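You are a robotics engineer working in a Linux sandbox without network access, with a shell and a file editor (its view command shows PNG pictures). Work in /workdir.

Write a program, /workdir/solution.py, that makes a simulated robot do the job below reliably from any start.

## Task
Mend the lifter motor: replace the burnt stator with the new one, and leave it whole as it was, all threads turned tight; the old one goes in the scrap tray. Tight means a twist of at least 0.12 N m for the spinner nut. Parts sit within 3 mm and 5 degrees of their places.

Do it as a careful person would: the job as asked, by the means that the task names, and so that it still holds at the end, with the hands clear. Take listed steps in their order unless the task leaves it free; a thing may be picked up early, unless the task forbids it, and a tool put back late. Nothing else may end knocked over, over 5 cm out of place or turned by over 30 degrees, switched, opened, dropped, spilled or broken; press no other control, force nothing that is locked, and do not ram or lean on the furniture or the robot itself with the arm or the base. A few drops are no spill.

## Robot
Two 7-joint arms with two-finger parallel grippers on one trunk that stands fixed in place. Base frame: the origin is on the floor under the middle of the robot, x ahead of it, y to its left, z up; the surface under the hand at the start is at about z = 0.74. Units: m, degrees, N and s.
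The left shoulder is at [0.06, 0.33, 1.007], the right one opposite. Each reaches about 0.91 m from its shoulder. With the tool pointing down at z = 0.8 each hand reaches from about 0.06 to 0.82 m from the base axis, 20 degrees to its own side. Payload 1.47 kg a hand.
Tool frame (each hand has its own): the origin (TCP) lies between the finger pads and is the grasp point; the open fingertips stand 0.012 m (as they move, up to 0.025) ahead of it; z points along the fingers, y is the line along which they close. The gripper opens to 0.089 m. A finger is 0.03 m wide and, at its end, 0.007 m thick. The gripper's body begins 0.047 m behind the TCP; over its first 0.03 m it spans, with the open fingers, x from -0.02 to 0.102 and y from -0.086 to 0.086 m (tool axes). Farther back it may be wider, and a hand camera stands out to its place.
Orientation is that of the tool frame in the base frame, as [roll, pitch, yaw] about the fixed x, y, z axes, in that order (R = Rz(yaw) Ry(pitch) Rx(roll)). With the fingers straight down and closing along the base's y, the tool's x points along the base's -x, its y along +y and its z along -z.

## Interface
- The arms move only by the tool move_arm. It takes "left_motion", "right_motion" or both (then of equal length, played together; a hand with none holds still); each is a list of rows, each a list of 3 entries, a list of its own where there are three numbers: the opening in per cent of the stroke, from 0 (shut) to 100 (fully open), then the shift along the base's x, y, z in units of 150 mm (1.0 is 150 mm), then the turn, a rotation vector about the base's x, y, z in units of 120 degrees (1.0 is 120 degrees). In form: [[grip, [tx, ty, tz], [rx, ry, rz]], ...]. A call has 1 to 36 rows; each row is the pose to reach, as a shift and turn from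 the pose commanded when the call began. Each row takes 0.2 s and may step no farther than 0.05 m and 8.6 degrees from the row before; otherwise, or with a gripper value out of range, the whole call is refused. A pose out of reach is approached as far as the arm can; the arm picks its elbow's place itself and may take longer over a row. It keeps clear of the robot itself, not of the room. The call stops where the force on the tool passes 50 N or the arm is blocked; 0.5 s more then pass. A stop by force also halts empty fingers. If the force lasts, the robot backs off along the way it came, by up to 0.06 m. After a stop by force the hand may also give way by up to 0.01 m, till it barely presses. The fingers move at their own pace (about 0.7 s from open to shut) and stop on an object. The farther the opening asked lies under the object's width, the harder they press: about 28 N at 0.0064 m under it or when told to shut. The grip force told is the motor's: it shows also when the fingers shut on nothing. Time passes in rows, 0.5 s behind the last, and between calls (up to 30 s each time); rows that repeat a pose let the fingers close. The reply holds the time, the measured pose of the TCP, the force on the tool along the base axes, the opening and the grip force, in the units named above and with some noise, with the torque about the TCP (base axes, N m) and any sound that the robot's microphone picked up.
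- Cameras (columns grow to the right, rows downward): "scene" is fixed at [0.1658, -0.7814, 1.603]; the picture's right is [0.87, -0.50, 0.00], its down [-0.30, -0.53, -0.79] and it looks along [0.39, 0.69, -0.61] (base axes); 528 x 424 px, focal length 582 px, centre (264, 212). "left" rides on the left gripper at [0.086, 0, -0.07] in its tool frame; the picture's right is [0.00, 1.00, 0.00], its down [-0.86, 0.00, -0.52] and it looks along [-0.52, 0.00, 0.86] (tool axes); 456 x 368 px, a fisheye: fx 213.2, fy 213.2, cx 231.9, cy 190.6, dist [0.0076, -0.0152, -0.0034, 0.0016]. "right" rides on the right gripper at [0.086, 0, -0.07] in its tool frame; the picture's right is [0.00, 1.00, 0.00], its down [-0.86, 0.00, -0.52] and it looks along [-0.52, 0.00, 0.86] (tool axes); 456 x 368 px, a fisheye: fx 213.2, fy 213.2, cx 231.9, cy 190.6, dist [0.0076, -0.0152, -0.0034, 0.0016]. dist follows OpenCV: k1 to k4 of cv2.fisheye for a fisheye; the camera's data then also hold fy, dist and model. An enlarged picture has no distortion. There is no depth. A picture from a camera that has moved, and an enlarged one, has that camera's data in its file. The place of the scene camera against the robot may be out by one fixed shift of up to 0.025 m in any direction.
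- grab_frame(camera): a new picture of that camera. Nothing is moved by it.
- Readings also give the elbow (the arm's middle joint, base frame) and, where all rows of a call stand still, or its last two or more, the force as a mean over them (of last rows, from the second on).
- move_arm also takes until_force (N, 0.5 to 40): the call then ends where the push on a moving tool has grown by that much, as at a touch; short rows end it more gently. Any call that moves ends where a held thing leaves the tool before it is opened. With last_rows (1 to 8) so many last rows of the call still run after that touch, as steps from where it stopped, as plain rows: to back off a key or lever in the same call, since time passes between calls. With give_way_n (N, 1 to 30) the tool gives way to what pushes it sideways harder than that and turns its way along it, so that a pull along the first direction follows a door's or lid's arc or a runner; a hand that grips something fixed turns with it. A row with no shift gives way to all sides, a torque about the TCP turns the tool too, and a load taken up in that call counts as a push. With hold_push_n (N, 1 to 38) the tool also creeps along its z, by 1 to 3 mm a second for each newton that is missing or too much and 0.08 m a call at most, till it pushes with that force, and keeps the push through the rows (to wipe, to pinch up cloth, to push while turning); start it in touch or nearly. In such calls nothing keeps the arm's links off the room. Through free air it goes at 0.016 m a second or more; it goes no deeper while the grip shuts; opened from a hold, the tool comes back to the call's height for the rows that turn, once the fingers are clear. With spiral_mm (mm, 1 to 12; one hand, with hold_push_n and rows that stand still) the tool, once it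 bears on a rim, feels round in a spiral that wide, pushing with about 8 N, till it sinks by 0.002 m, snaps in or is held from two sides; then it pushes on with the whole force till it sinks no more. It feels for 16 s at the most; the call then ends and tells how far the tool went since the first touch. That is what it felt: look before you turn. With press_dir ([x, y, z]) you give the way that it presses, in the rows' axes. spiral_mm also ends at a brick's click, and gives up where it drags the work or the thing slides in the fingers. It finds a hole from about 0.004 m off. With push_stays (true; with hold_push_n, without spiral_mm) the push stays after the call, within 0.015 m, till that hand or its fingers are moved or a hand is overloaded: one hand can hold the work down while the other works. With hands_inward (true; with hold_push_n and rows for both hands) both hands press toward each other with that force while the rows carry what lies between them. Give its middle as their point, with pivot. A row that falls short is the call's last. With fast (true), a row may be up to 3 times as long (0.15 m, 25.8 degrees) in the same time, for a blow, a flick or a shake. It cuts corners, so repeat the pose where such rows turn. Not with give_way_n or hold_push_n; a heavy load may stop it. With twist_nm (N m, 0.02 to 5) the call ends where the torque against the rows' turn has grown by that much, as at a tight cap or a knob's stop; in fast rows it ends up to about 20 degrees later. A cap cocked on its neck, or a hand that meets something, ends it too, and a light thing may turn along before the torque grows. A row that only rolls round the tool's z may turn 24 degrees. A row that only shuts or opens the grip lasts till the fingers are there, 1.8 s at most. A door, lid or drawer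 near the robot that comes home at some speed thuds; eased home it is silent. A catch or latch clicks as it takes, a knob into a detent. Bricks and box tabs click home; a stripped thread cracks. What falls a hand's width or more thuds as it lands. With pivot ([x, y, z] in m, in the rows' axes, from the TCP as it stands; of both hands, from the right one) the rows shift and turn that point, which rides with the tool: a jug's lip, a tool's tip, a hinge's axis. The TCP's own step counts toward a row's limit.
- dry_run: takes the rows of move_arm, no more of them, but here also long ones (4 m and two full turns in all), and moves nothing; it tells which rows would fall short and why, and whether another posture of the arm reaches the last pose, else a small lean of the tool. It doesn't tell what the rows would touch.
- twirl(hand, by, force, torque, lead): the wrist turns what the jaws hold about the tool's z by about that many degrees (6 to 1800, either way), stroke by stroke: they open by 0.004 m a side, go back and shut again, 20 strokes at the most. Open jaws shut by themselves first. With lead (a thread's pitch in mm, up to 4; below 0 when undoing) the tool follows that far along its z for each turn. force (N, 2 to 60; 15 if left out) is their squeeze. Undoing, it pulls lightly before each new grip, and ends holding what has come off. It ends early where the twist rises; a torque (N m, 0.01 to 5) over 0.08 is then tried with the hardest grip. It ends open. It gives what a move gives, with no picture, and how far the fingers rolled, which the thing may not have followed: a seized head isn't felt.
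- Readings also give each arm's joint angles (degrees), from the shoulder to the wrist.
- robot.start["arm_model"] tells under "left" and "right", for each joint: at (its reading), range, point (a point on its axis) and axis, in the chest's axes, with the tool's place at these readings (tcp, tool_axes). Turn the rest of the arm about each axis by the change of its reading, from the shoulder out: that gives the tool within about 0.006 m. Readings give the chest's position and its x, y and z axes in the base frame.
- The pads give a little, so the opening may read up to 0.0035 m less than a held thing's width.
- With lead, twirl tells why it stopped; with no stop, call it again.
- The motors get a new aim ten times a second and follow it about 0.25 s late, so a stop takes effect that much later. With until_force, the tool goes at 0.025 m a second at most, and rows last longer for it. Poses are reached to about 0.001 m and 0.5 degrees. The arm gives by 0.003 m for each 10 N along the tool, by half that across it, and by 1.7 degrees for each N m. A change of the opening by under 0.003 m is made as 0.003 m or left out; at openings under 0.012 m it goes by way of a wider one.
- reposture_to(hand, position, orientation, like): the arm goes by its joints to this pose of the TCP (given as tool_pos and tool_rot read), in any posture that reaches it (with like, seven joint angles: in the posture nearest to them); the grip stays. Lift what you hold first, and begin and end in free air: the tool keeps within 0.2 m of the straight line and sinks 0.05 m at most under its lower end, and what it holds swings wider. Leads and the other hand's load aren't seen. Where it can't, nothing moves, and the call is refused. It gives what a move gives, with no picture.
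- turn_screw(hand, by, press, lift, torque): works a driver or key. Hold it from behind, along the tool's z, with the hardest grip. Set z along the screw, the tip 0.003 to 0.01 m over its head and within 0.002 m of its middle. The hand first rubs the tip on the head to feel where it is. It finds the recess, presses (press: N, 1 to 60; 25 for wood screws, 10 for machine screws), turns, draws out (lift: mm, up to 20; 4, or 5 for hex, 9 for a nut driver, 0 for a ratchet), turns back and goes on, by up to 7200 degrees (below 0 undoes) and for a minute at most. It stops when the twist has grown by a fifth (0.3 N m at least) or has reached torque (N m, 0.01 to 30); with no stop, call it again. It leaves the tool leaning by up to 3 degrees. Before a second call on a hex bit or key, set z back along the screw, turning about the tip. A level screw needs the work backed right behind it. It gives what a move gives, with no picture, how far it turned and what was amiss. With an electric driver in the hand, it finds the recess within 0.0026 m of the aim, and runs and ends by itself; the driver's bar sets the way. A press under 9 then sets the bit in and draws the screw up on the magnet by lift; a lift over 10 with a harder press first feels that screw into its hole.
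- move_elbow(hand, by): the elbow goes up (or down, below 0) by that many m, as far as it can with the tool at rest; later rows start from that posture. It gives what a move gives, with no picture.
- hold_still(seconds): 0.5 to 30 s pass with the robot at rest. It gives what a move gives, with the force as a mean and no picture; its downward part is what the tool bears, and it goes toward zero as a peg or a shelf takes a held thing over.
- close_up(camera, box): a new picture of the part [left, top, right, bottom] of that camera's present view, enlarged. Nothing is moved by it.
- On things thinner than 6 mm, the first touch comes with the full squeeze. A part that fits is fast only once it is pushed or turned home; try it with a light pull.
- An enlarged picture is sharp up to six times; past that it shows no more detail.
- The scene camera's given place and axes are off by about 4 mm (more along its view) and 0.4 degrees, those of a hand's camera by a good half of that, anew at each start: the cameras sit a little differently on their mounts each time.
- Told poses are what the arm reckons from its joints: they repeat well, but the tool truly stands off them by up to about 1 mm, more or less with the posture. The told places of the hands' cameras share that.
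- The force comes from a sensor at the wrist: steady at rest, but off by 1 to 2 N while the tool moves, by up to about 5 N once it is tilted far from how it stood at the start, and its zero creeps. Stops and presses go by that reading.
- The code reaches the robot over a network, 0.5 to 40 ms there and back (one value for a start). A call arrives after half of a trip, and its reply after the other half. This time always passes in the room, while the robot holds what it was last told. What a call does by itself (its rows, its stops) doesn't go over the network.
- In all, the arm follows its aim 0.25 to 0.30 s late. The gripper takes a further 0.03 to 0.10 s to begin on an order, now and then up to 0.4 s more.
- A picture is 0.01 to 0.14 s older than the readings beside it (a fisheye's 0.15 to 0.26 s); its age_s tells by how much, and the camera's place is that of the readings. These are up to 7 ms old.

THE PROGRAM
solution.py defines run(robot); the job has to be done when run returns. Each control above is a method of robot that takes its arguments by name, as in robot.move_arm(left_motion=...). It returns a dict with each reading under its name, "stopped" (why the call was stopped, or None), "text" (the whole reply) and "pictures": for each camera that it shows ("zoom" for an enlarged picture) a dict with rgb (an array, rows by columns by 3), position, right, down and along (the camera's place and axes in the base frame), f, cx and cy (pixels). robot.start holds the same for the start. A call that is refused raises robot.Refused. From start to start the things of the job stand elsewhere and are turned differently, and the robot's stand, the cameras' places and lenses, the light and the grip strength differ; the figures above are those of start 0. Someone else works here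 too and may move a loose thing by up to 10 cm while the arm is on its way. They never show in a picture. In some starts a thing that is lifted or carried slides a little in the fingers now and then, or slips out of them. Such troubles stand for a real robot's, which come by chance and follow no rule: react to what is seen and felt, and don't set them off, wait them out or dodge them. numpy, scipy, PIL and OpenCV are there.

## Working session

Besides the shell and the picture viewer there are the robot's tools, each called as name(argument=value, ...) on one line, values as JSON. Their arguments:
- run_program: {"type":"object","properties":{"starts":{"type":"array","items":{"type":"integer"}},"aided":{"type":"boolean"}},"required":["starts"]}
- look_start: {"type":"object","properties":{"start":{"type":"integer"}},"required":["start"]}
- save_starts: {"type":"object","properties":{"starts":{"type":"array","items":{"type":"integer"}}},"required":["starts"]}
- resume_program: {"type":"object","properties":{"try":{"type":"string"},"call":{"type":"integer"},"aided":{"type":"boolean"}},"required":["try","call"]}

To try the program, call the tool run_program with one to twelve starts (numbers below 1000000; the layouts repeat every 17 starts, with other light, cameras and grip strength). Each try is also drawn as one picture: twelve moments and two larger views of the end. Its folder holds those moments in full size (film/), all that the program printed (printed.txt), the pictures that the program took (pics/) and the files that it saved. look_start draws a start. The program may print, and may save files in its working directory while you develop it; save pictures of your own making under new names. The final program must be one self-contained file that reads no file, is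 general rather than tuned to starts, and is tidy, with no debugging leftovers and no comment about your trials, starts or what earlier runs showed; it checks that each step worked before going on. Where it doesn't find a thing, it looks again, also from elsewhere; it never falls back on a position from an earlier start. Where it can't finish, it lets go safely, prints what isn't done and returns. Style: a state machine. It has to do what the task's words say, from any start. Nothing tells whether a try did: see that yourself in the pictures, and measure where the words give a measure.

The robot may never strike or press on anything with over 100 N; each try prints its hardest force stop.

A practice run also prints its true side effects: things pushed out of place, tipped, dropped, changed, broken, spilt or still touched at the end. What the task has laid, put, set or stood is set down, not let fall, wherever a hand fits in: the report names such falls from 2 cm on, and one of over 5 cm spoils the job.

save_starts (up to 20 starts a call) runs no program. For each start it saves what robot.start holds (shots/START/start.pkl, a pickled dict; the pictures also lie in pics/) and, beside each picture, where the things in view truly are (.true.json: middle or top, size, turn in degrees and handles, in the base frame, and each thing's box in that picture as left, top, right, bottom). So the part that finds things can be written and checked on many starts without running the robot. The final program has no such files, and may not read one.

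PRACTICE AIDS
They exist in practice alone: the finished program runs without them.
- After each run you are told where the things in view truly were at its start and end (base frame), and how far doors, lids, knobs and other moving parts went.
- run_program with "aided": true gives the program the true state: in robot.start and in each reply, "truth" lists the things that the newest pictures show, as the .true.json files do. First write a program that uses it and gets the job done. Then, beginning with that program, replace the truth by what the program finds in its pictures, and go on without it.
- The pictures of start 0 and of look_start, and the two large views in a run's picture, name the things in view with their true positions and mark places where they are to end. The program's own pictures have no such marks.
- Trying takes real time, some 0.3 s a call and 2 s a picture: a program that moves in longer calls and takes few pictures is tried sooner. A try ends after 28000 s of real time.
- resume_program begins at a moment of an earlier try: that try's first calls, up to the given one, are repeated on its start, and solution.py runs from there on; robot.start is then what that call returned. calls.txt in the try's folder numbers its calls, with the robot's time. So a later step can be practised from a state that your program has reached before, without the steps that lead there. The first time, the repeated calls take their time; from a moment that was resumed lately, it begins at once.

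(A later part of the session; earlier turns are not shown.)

View /workdir/m.png

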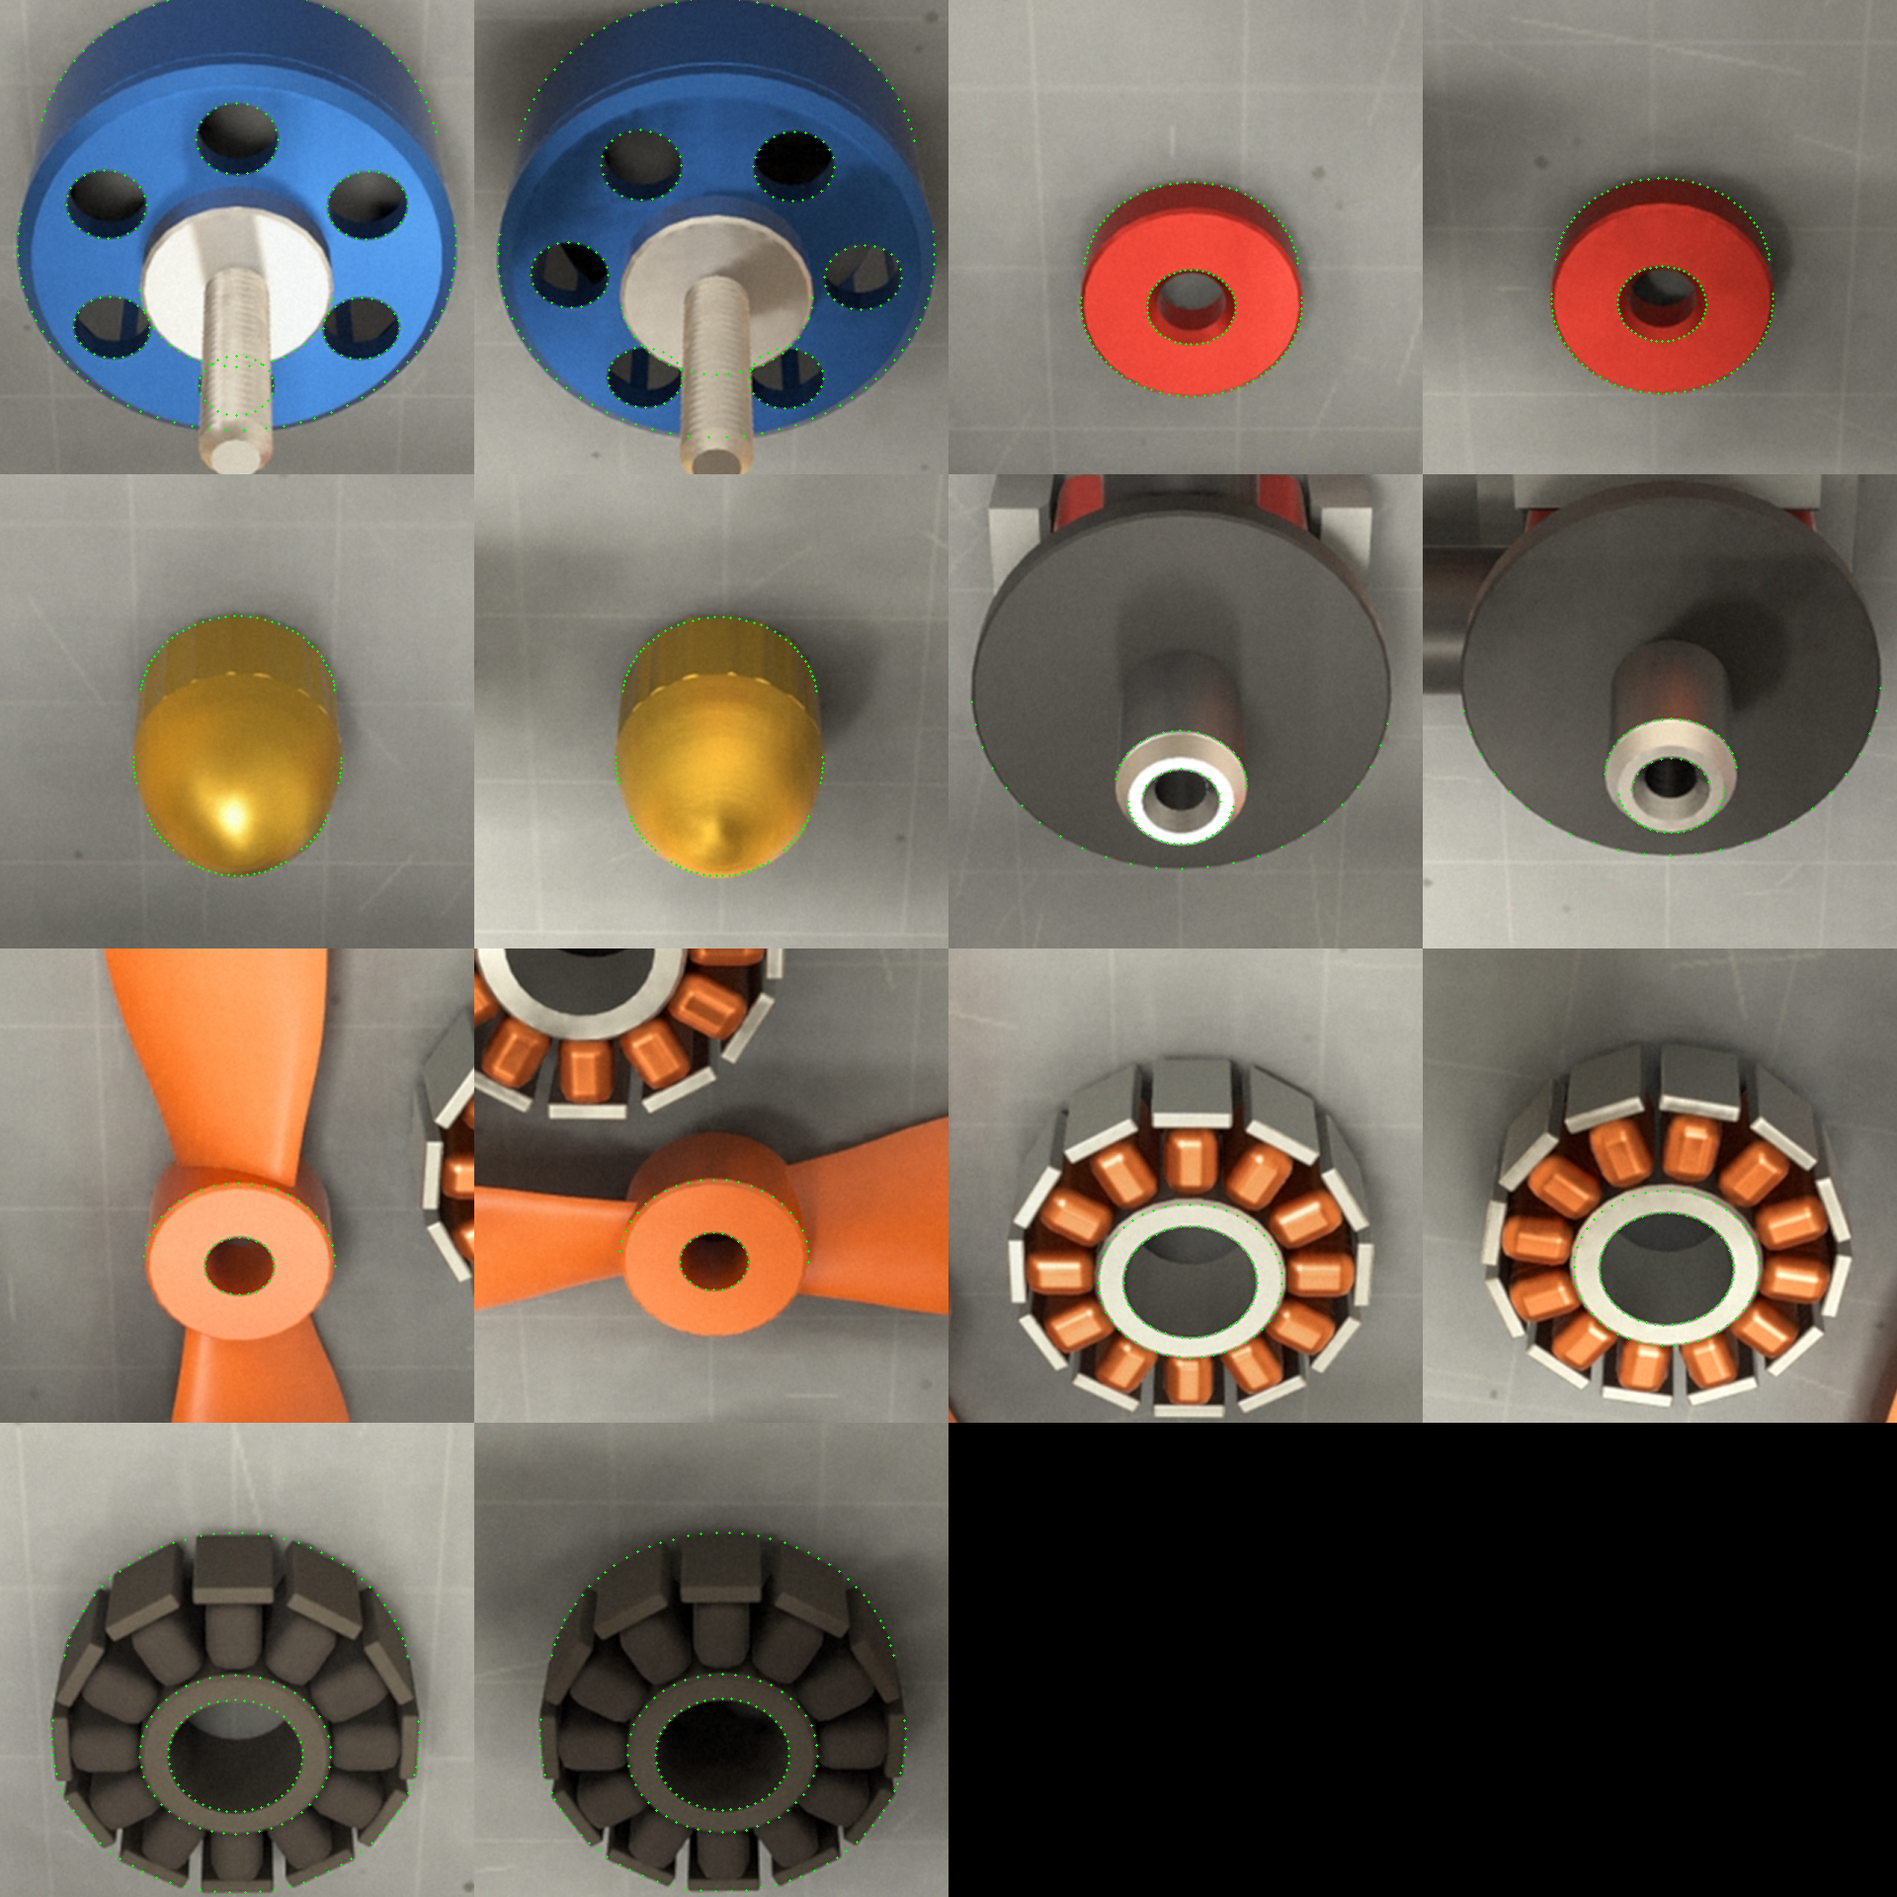

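```bash
cd /workdir; ls; ls dev runs shots; cat dev/base.py; cat dev/util.py; cat dev/mont.py
```

```text
dev
m.png
m0.png
m1.png
pics
runs
shots
solution.py
start0
dev:
base.py
calib.py
e1.py
e2.py
e3.py
e4.py
e5.py
e6.py
e7.py
meas.py
mont.py
util.py

runs:
002_start6
004_start6
005_start6
006_start6
007_start6
008_start6
009_start6

shots:
0
1
10
1004
11
12
13
14
15
16
17
2
21
3
30
4
5
6
7
8
9
import numpy as np, cv2, pickle
from scipy.spatial.transform import Rotation as Rot

def pose_of(rep, hand):
    return np.array(rep[hand+'_tool_pos'], float), Rot.from_euler('xyz', rep[hand+'_tool_rot'], degrees=True)

def down(yaw=0.0, pitch=0.0):
    """fingers down; yaw 0 = camera toward the robot"""
    return Rot.from_euler('z', yaw, degrees=True)*Rot.from_euler('y', pitch, degrees=True)*Rot.from_euler('xyz',[180,0,180],degrees=True)

class R:
    def __init__(s, robot):
        s.r=robot; s.last=robot.start; s.grip={h:100.0 for h in('left','right')}
    def pose(s,h): return pose_of(s.last,h)
    def call(s,name,**kw):
        rep=getattr(s.r,name)(**kw)
        if 'left_tool_pos' in rep: s.last=rep
        return rep
    def go(s,h,p=None,rot=None,grip=None,step=0.045,astep=8.0,hold=0,**kw):
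        p0,r0=s.pose(h)
        p=p0 if p is None else np.array(p,float)
        rot=r0 if rot is None else rot
        if grip is not None: s.grip[h]=grip
        d=p-p0; rv=(rot*r0.inv()).as_rotvec(degrees=True)
        n=max(1,int(np.ceil(max(np.linalg.norm(d)/step,np.linalg.norm(rv)/astep))))
        if n+hold>36:
            s.go(h,p0+d/2,Rot.from_rotvec(rv/2,degrees=True)*r0,None,step,astep,**kw)
            return s.go(h,p,rot,None,step,astep,hold,**kw)
        rows=[[float(s.grip[h]),(d*min(1,(i+1)/n)/0.15).tolist(),(rv*min(1,(i+1)/n)/120).tolist()] for i in range(n+hold)]
        return s.call('move_arm',**{h+'_motion':rows},**kw)
    def brief(s,h,tag=''):
        l=s.last
        print(tag,'t',l['time'],l[h+'_tool_pos'],l[h+'_tool_rot'],'F',l[h+'_wrist_force'],'T',l[h+'_wrist_torque'],'gap',l[h+'_finger_gap'],'gf',l[h+'_grasp_force'],'stop',l['stopped'])

def project(pic,P):
    P=np.atleast_2d(np.array(P,float))-np.array(pic['position'])
    x,y,z=P@np.array(pic['right']),P@np.array(pic['down']),P@np.array(pic['along'])
    if pic.get('model')=='fisheye':
        r=np.hypot(x,y)+1e-12; th=np.arctan2(r,z); k=pic['dist']
        td=th*(1+k[0]*th**2+k[1]*th**4+k[2]*th**6+k[3]*th**8)
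        return np.c_[pic['cx']+pic['f']*td*x/r,pic['cy']+pic['fy']*td*y/r]
    return np.c_[pic['cx']+pic['f']*x/z,pic['cy']+pic['f']*y/z]

def tip(gap):
    y=0.035465-(0.0889-gap)/2
    return 0.012+np.sqrt(0.055**2-y*y)-0.04204
def pct(gap): return float(np.clip(gap/0.0889*100,0,100))
def zoom(r,cam,P,half=45):
    if cam=='scene':
        pic=r.scene
    else:
        pic=r.call('grab_frame',camera=cam)['pictures'][cam]
    H,W=pic['rgb'].shape[:2]
    u,v=project(pic,P)[0]
    u=int(np.clip(u,half,W-half)); v=int(np.clip(v,half,H-half))
    return r.call('close_up',camera=cam,box=[u-half,v-half,u+half,v+half])['pictures']['zoom']
def truth(rep):
    t=rep.get('truth')
    if t is None: return
    for o in (t['things'] if isinstance(t,dict) else t):
        if any(k in o['name'] for k in('stator','nut','washer','bell','propeller','boom')): print('    ',o['name'],o.get('centre'),o.get('yaw'),o.get('tilt'))
def goto(r,h,p,rot=None,**kw):
    r.go(h,p,rot,**kw)
    for i in range(2):
        q,qr=r.pose(h)
        if np.linalg.norm(q-np.array(p))>0.0003: r.go(h,p,rot,hold=1)

def lean(az,th,far=True):
    a,t=np.radians([az,th])
    z=np.array([np.sin(t)*np.cos(a),np.sin(t)*np.sin(a),-np.cos(t)])
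    x=np.array([np.cos(t)*np.cos(a),np.cos(t)*np.sin(a),np.sin(t)])*(1 if far else -1)
    return Rot.from_matrix(np.c_[x,np.cross(z,x),z])
def short(rep,h='left'):
    o='right_' if h=='left' else 'left_'
    return ' | '.join(l for l in rep['text'].split('\n') if not l.startswith((o,'chest',h+'_elbow')))
def both(r,tag):
    l=r.last
    print(tag,l['time'],'L',l['left_tool_pos'],l['left_wrist_force'],'R',l['right_tool_pos'],l['right_tool_rot'],l['right_wrist_force'],l['right_finger_gap'],l['stopped'], l.get('sound'))
import json,cv2,numpy as np,sys
sys.path.insert(0,'/workdir/dev')
from base import project
from mont import mont
def load(f):
    f=f.replace('.png','')
    d=json.load(open(f+'.json'))
    d={k:(np.array(v) if isinstance(v,list) else v) for k,v in d.items()}
    d['rgb']=cv2.imread(f+'.png')[:,:,::-1].copy()
    return d
def rect(pic,c,half,res,z):
    n=int(2*half/res)
    a=(np.arange(n)-(n-1)/2)*res
    Y,X=np.meshgrid(c[1]-a,c[0]-a)
    uv=project(pic,np.c_[X.ravel(),Y.ravel(),np.full(n*n,z)]).astype(np.float32)
    return cv2.remap(pic['rgb'],uv[:,0].reshape(n,n),uv[:,1].reshape(n,n),cv2.INTER_CUBIC)
def ray(pic,u,v):
    x=(u-pic['cx'])/pic['f']; y=(v-pic['cy'])/pic.get('fy',pic['f'])
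    if pic.get('model')=='fisheye':
        td=np.hypot(x,y); th=td; k=pic['dist']
        for _ in range(8): th=td/(1+k[0]*th**2+k[1]*th**4+k[2]*th**6+k[3]*th**8)
        d=np.sin(th)*(x/td*pic['right']+y/td*pic['down'])+np.cos(th)*pic['along']
    else: d=x*pic['right']+y*pic['down']+pic['along']
    return d/np.linalg.norm(d)
def hit(pic,u,v,z):
    d=ray(pic,u,v); return pic['position']+d*(z-pic['position'][2])/d[2]
import sys,cv2,numpy as np
def mont(files,out,cols=3,cell=(528,456),label=True):
    ims=[]
    for f in files:
        im=cv2.imread(f) if isinstance(f,str) else f
        s=min(cell[0]/im.shape[1],cell[1]/im.shape[0])
        if abs(s-1)>1e-3: im=cv2.resize(im,None,fx=s,fy=s,interpolation=cv2.INTER_CUBIC if s>1 else cv2.INTER_AREA)
        c=np.zeros((cell[1],cell[0],3),np.uint8); im=im[:cell[1],:cell[0]]; c[:im.shape[0],:im.shape[1]]=im
        if label and isinstance(f,str): cv2.putText(c,f.replace('runs/','').replace('pics/','')[-34:],(3,12),0,0.42,(0,255,255),1)
        ims.append(c)
    while len(ims)%cols: ims.append(np.zeros_like(ims[0]))
    cv2.imwrite(out,np.vstack([np.hstack(ims[i:i+cols]) for i in range(0,len(ims),cols)]))
if __name__=='__main__':
    cols=int(sys.argv[1]); w=int(sys.argv[2]); h=int(sys.argv[3])
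    mont(sys.argv[4:],'/workdir/m.png',cols,(w,h))
```

```bash
cd /workdir; cat dev/calib.py; cat dev/e7.py; cat shots/6/*.true.json 2>/dev/null | head -80; ls shots/6 shots/6/pics
```

```text
import sys,pickle; sys.path.insert(0,'/workdir/dev')
import numpy as np, cv2
from scipy.spatial.transform import Rotation as Rot
from scipy.optimize import least_squares
from scipy.ndimage import map_coordinates
from mont import mont
np.set_printoptions(precision=2,suppress=True,linewidth=200)
D=pickle.load(open('/workdir/runs/009_start6/cal.pkl','rb'))
CH=dict(blue=(-1,0,1),red=(1,-2,0.3),gold=(0,1,-1),orange=(1,0,-1),light=(.33,.33,.33),steel=(0,0,1))
def cam(z,c):
    A=np.array([z['right'],z['down'],z['along']])
    return z['position']+A.T@c[:3]/1000, Rot.from_rotvec(c[3:],degrees=True).as_matrix()@A
def proj(z,c,P):
    e,A=cam(z,c); q=(P-e)@A.T
    return np.c_[z['cx']+z['f']*q[:,0]/q[:,2],z['cy']+z['f']*q[:,1]/q[:,2]]
# circles: (R of centre, angle, r, h, channel, sign, mode)
def shape(nm,s):
    if nm=='bell':
        return [(0,0,s[0],s[1],'blue',1,'hull'),(0,0,s[0],s[2],'blue',1,'hull'),(0,0,s[3],s[4],'blue',1,'hull')]+[(s[5],60*k+s[9],s[6],s[4],'blue',-1,'all') for k in range(6)]+[(0,0,s[7],s[8],'blue',-1,'far')]
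    if nm=='washer': return [(0,0,s[0],s[1],'red',1,'hull'),(0,0,s[0],s[2],'red',1,'hull'),(0,0,s[3],s[4],'light',-1,'all')]
    if nm=='nut': return [(0,0,s[0],0.3,'gold',1,'hull'),(0,0,s[0],s[1],'gold',1,'hull')]+[(0,0,s[2+i],h,'gold',1,'hull') for i,h in enumerate((14,17,20,22.5,24.5))]
    if nm=='post': return [(0,0,s[0],s[1],'light',1,'near'),(0,0,s[2],s[3],'light',-1,'far'),(0,0,s[4],s[5],'light',1,'far'),(0,0,s[6],s[7],'light',-1,'near')]
    if nm=='hub': return [(0,0,s[0],s[1],'light',-1,'all'),(0,0,s[2],s[1],'light',1,'near')]
    if nm in('stator','burnt'): return [(0,0,s[0],s[1],'steel',-1,'all'),(0,0,s[2],s[1],'steel',1,'all')]+([(0,0,s[3],s[4],'light',-1,'hull'),(0,0,s[3],s[5],'light',-1,'hull')] if nm=='burnt' else [])
S=dict(bell=[21,0,17.5,19.5,19,14,3.5,9,22,30],washer=[11,0.4,5.6,4.3,6],nut=[10,11,9.5,8.5,6.8,4.6,1.5],post=[6,39,21,24,4.8,41,3.6,41],hub=[3.4,10,9],stator=[6.5,14,9],burnt=[6.5,14,9,17.5,0.3,13.7])
P0=dict(post=(0.6405,0.13),bell=(0.562,-0.001),nut=(0.551,0.071),washer=(0.595,0.069),burnt=(0.641,0),hub=(0.694,0.129),stator=(0.728,0.141))
names=list(S)
def pts(nm,s,p,ci,ang):
    C=np.array([c[:4] for c in shape(nm,s)],float)[ci]
    return np.c_[p[0]+C[:,0]*np.cos(np.radians(C[:,1]))+C[:,2]*np.cos(ang),p[1]+C[:,0]*np.sin(np.radians(C[:,1]))+C[:,2]*np.sin(ang),p[2]+C[:,3]]/1000
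def samples(nm,s,p,z,c):
    sh=shape(nm,s); e,_=cam(z,c); toward=np.arctan2(e[1]-p[1]/1000,e[0]-p[0]/1000)
    CI=[];AN=[];NO=[]
    for i,k in enumerate(sh):
        if k[6]=='hull': continue
        a=np.linspace(0,2*np.pi,48 if k[2]>4 else 24,endpoint=False); co=np.cos(a-toward)
        a=a[{'all':co>-2,'near':co>0,'far':co<0}[k[6]]]; ci=np.full(len(a),i)
        t=proj(z,c,pts(nm,s,p,ci,a+1e-3))-proj(z,c,pts(nm,s,p,ci,a)); t/=np.linalg.norm(t,axis=1)[:,None]
        CI.append(ci);AN.append(a);NO.append(np.c_[-t[:,1],t[:,0]])
    hi=[i for i,k in enumerate(sh) if k[6]=='hull']
    if hi:
        ci=np.repeat(hi,360); a=np.tile(np.radians(np.arange(360)),len(hi)); uv=proj(z,c,pts(nm,s,p,ci,a))
        b=np.linspace(0,2*np.pi,90,endpoint=False); n=np.c_[np.cos(b),np.sin(b)]; j=(uv@n.T).argmax(0)
        CI.append(ci[j]);AN.append(a[j]);NO.append(n)
    return np.concatenate(CI),np.concatenate(AN),np.vstack(NO)
def grads(z,nm,s,ci,uv,n,R):
    sh=shape(nm,s); d=np.arange(-R,R+.1,0.5); G=np.zeros((len(ci),len(d)))
    for i in set(ci):
        m=ci==i; key=sh[i][4]
        if key not in z: z[key]=cv2.GaussianBlur(z['rgb'].astype(np.float32)@np.float32(CH[key]),(0,0),1.0)
        q=uv[m,None]+d[None,:,None]*n[m,None]
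        pr=map_coordinates(z[key],[q[...,1],q[...,0]],order=1,mode='nearest')
        G[m]=-np.gradient(pr,0.5,axis=1)*sh[i][5]
    return d,G
def edges(z,nm,s,ci,uv,n,R):
    d,G=grads(z,nm,s,ci,uv,n,R)
    j=(G*np.exp(-.5*(d/R*1.5)**2)).argmax(1); 
    i=np.arange(len(j))
    for _ in range(3):
        j=np.clip(j,1,len(d)-2); j=j+(G[i,j+1]>G[i,j])-((G[i,j-1]>G[i,j])&~(G[i,j+1]>G[i,j]))
    ok=(j>0)&(j<len(d)-1); j=np.clip(j,1,len(d)-2)
    a,b,cc=G[i,j-1],G[i,j],G[i,j+1]
    return d[j]+0.25*np.clip((a-cc)/(a-2*b+cc-1e-9),-1,1), ok&(b>2)
c=np.array([-0.7,2.0,-1.0,0,0,0.]); P={k:np.array([v[0]*1000,v[1]*1000,754.]) for k,v in P0.items()}; S={k:np.array(v,float) for k,v in S.items()}; S0={k:v.copy() for k,v in S.items()}
def coarse(z,nm,ci,uv,n):
    best=None
    g={}
    sh=shape(nm,S[nm]); sx=np.arange(-36,37,2); U,V=np.meshgrid(sx,sx); sc=0
    for i in set(ci):
        im=cv2.GaussianBlur(z['rgb'].astype(np.float32)@np.float32(CH[sh[i][4]]),(0,0),2.0); gy,gx=np.gradient(im); m=ci==i
        u=np.clip((uv[m,0,None,None]+U).round().astype(int),0,455); v=np.clip((uv[m,1,None,None]+V).round().astype(int),0,455)
        sc=sc+np.tanh(-sh[i][5]*(gx[v,u]*n[m,0,None,None]+gy[v,u]*n[m,1,None,None])/6).sum(0)
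    k=np.unravel_index(sc.argmax(),sc.shape); return np.array([U[k],V[k]])
for it,R in enumerate((6,6,5,4,3,3)):
    obs=[]
    for nm in names:
        for z in D[nm]:
            ci,an,n=samples(nm,S[nm],P[nm],z,c); uv=proj(z,c,pts(nm,S[nm],P[nm],ci,an))
            if it==0: uv=uv+coarse(z,nm,ci,uv,n)
            else: uv=uv+z['off']
            d,ok=edges(z,nm,S[nm],ci,uv,n,R)
            obs.append((nm,z,ci[ok],an[ok],n[ok],(uv+d[:,None]*n)[ok]))
    def unpack(x):
        cc=x[:6]; i=6; PP={};SS={}
        for nm in names:
            PP[nm]=np.r_[x[i:i+2],754]; i+=2; SS[nm]=x[i:i+len(S[nm])]; i+=len(S[nm])
        return cc,PP,SS,x[i:].reshape(-1,2)
    x0=np.concatenate([c]+[np.r_[P[nm][:2],S[nm]] for nm in names]+[np.zeros(2*len(obs))])
    def res(x):
        cc,PP,SS,off=unpack(x); r=[]
        for (nm,z,ci,an,n,e),o in zip(obs,off): r.append(((proj(z,cc,pts(nm,SS[nm],PP[nm],ci,an))+o-e)*n).sum(1))
        r=np.concatenate(r); r=np.sign(r)*np.sqrt(2*np.log1p(r*r/(2*0.8**2)))
        pri=[(SS[nm]-S0[nm])/1.0 for nm in names]+[cc[3:]/0.1, off.ravel()/0.7,(SS['bell'][1:2])/0.02,(SS['washer'][4:5]-6)/0.02,(SS['hub'][1:2]-10)/0.02,(SS['stator'][1:2]-14)/0.02]
        return np.concatenate([r]+pri)
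    sol=least_squares(res,x0,max_nfev=12,x_scale=1.0); c,P,S,off=unpack(sol.x)
    for o,ob in zip(off,obs): ob[1]['off']=o
    print(it,sol.cost,c,'off rms px',np.sqrt((off**2).mean(0)))
for nm in names: print(nm,P[nm],S[nm], np.array([z['off'] for z in D[nm]]).ravel())
ims=[]
for nm in names:
    for z in (D[nm][0],D[nm][3]):
        ci,an,n=samples(nm,S[nm],P[nm],z,c); uv=proj(z,c,pts(nm,S[nm],P[nm],ci,an))+z['off']
        im=cv2.resize(z['rgb'][:,:,::-1],None,fx=1.5,fy=1.5,interpolation=cv2.INTER_CUBIC)
        for u,v in (uv+.5)*1.5-.5: cv2.circle(im,(int(round(u)),int(round(v))),1,(0,255,0),-1)
        ims.append(im[80:560,102:582])
mont(ims,'/workdir/m.png',4,(480,480))
def run(robot):
    r=R(robot); h='left'; Z=np.array([0,0,1.])
    pic=r.call('grab_frame',camera=h)['pictures'][h]
    p,q=r.pose(h); mount={k:q.inv().apply(np.array(pic[k])-(p if k=='position' else 0)) for k in('position','right','down','along')}
    print(mount)
    def z2(P,half):
        p,q=r.pose(h); c=dict(pic); c.update({k:q.apply(v)+(p if k=='position' else 0) for k,v in mount.items()})
        u,v=project(c,P)[0]; u=int(u); v=int(v)
        return r.call('close_up',camera=h,box=[u-half,v-half,u+half,v+half])['pictures']['zoom']
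    data={}
    r.go(h,[0.64,0.13,0.88],grip=100)
    for nm,P in dict(post=(0.641,0.13,0.79),bell=(0.562,-0.001,0.775),nut=(0.551,0.071,0.766),washer=(0.595,0.069,0.757),burnt=(0.641,0,0.761),hub=(0.694,0.129,0.759),stator=(0.728,0.141,0.761)).items():
        P=np.array(P); data[nm]=[]
        for yaw,dz in ((-90,0.06),(-20,0.06),(-90,0.11),(-180,0.06),(-260,0.06),(-180,0.09)):
            if nm=='stator' and yaw==-180: dz=0.06
            if nm=='stator' and yaw==-180: continue
            p=P+dz*Z; p[2]=max(p[2],0.83)
            r.go(h,p,down(yaw),hold=2)
            z=z2(P,42); z['tool']=r.pose(h); data[nm].append(z)
    data['finger']=[]
    r.go(h,[0.45,0.13,0.9],down(-90))
    for g in (100,60,30):
        r.go(h,grip=g,hold=4)
        p,q=r.pose(h)
        for s in (-1,1):
            z=z2(p+q.apply([0.012,s*r.last['left_finger_gap']/2,tip(r.last['left_finger_gap'])-0.004]),38); z['tool']=r.pose(h); z['gap']=r.last['left_finger_gap']; data['finger'].append(z)
    for v in data.values():
        for z in v: z['tool']=(z['tool'][0],z['tool'][1].as_matrix())
    pickle.dump(data,open('cal.pkl','wb'))
shots/6:
pics
start.pkl

shots/6/pics:
000_left.json
000_left.png
000_left.true.json
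000_right.json
000_right.png
000_right.true.json
000_scene.json
000_scene.png
000_scene.true.json
```

```bash
cd /workdir; cat shots/6/pics/000_scene.true.json | head -150; cat shots/6/pics/000_scene.json; cat dev/e5.py; cat dev/e6.py
```

```text
{"time_s": 0.0, "things": [{"name": "new stator", "centre": [0.723, 0.141, 0.761], "size": [0.035, 0.035, 0.014], "yaw": 149.0, "tilt": 0, "foot_top_z": [0.754, 0.768], "box": [279, 206, 301, 227]}, {"name": "lifter propeller", "centre": [0.64, 0.13, 0.808], "size": [0.2, 0.021, 0.01], "yaw": -90.0, "tilt": 0, "foot_top_z": [0.803, 0.813], "box": [218, 178, 279, 274]}, {"name": "propeller washer", "centre": [0.64, 0.13, 0.816], "size": [0.022, 0.022, 0.006], "yaw": -90.0, "tilt": 0, "foot_top_z": [0.813, 0.819], "box": [239, 217, 254, 227]}, {"name": "motor bell", "centre": [0.64, 0.13, 0.804], "size": [0.042, 0.042, 0.046], "yaw": -90.0, "tilt": 0, "foot_top_z": [0.781, 0.827], "box": [233, 218, 260, 244]}, {"name": "spinner nut", "centre": [0.64, 0.13, 0.832], "size": [0.02, 0.02, 0.025], "yaw": -90.0, "tilt": 0, "foot_top_z": [0.819, 0.844], "box": [240, 206, 253, 224]}, {"name": "burnt stator", "centre": [0.64, 0.13, 0.785], "size": [0.035, 0.035, 0.014], "yaw": -90.0, "tilt": 0, "foot_top_z": [0.778, 0.792], "box": [236, 225, 258, 235]}, {"name": "scrap tray", "top": [0.67, -0.109, 0.753], "size": [0.084, 0.064], "yaw": 133.0}, {"name": "motor boom", "centre": [0.64, 0.195, 0.774], "size": [0.173, 0.042, 0.041], "yaw": -90.0, "tilt": 0, "foot_top_z": [0.754, 0.795], "box": [201, 169, 255, 252]}, {"name": "motor repair board", "centre": [0.64, 0.13, 0.755], "size": [0.42, 0.26, 0.03], "yaw": -90.0, "tilt": 0, "foot_top_z": [0.74, 0.77], "box": [126, 134, 390, 399]}, {"name": "scrap tray", "centre": [0.67, -0.111, 0.761], "size":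 [0.09, 0.07, 0.024], "yaw": 133.0, "tilt": 9, "foot_top_z": [0.74, 0.782], "box": [306, 326, 383, 398]}]}{"position": [0.4311, -0.3452, 1.5239], "right": [0.8879, -0.46, 0.0], "down": [-0.3645, -0.7035, -0.6101], "along": [0.2806, 0.5417, -0.7923], "f": 579.2, "cx": 264.0, "cy": 212.0, "age_s": 0.062}def run(robot):
    r=R(robot); r.scene=r.call('grab_frame',camera='scene')['pictures']['scene']
    M=np.array([0.64,0.13,0.0]); Z=np.array([0,0,1.]); D=down(-90)
    r.grip['left']=0
    r.go('left',M+[0,0.07,0.86],D)
    r.go('left',M+[0,0.07,0.81],D)
    r.go('left',M+[0,0.07,0.78],D,step=0.002,until_force=3); r.brief('left','touch')
    rep=r.go('left',hold=6,hold_push_n=25,push_stays=True); print(short(rep))
    zoom(r,'left',M+0.79*Z,80)
    Q=lean(37,45); m=Q.as_matrix()
    def tcp(corner,gap): return corner-tip(gap)*m[:,2]+0.015*m[:,0]
    h='right'
    r.go(h,[0.5,-0.06,0.98],down(-70))
    r.go(h,[0.55,0.0,0.93],Q); print(short(r.last,h))
    fwd=np.array([np.cos(np.radians(37)),np.sin(np.radians(37)),0])
    for nm,w,zc,park in (('bell',0.042,0.783,[-0.08,-0.13,0]),('stator',0.035,0.780,[-0.0,-0.13,0])):
        P=tcp(M+zc*Z,w)
        r.go(h,P+0.06*Z,Q,grip=pct(w+0.016)); both(r,'above'); zoom(r,h,M+0.79*Z,50); zoom(r,'scene',M+0.8*Z,90)
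        r.go(h,P,Q,until_force=4); both(r,'down')
        r.go(h,grip=0); both(r,'shut'); zoom(r,h,M+0.79*Z,50)
        for i in range(14):
            r.go(h,P+0.0015*(i+1)*Z,Q,hold=1); both(r,'lift')
        r.go(h,P+0.04*Z,Q); both(r,'up'); zoom(r,h,M+0.79*Z,50); zoom(r,'scene',M+0.8*Z,45)
        truth(r.call('grab_frame',camera='scene'))
        r.go(h,P+0.04*Z+park,Q); zoom(r,'left',M+0.79*Z,40)
        r.go(h,P-0.015*Z+park,Q)
        r.go(h,P-0.035*Z+park,Q,step=0.001,until_force=3); both(r,'put')
        r.go(h,grip=pct(w+0.016))
        r.go(h,P+0.06*Z+park,Q)
        truth(r.call('grab_frame',camera='scene'))
    r.go(h,[0.45,-0.15,0.98],Q)
    h='left'
    r.go(h,M+[0,0.07,0.86],D,grip=60)
    for yaw in (0,-180,-90):
        r.go(h,M+0.84*Z,down(yaw)); zoom(r,h,M+0.785*Z,35)
def run(robot):
    r=R(robot); r.scene=r.call('grab_frame',camera='scene')['pictures']['scene']
    M=np.array([0.641,0.13,0.0]); Z=np.array([0,0,1.]); D=down(-90); h='left'
    def take(P,z,w,Q=D,extra=0.012):
        P=np.array([P[0],P[1],0])
        r.go(h,r.pose(h)[0]*[1,1,0]+0.875*Z,Q); r.go(h,P+0.875*Z,Q)
        r.go(h,P+(z+0.03)*Z,Q,grip=pct(w+extra)); zoom(r,h,P+(z-0.02)*Z,35)
        r.go(h,P+z*Z,Q,until_force=5); r.brief(h,'down')
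        r.go(h,grip=0); r.brief(h,'shut'); zoom(r,h,P+(z-0.02)*Z,40)
        r.go(h,P+0.875*Z,Q)
    def insert(z0,z1,w,F,Q=D,release=True):
        r.go(h,M+0.875*Z,Q); r.go(h,M+(z0+0.02)*Z,Q); zoom(r,h,M+(z0-0.02)*Z,45)
        r.go(h,M+z0*Z,Q)
        r.go(h,M+(z1-0.003)*Z,Q,step=0.001,until_force=4); r.brief(h,'in')
        rep=r.go(h,hold=5,hold_push_n=F,spiral_mm=3); print(short(rep))
        zoom(r,h,M+(z1-0.02)*Z,40)
        truth(r.call('grab_frame',camera='scene'))
        if release:
            r.go(h,grip=pct(w+0.012)); r.go(h,M+0.875*Z,Q)
            truth(r.call('grab_frame',camera='scene')); zoom(r,h,M+0.8*Z,35)
    take((0.728,0.141),0.782,0.035,down(0),0.01)
    insert(0.826,0.806,0.035,10,down(0))
    take((0.562,-0.001),0.783,0.042)
    insert(0.828,0.810,0.042,20)
    take((0.694,0.129),0.780,0.018)
    insert(0.856,0.829,0.018,6)
    take((0.595,0.069),0.780,0.022)
    insert(0.856,0.839,0.022,6)
    take((0.551,0.071),0.781,0.02)
    insert(0.858,0.851,0.02,5,release=False)
```

```bash
cd /workdir; python3 dev/mont.py 4 480 386 $(for s in 0 1 2 3 4 5 6 7 8 9 10 11 12 13 14 15 16; do echo shots/$s/pics/000_scene.png; done)
```

```text
(no output)
```

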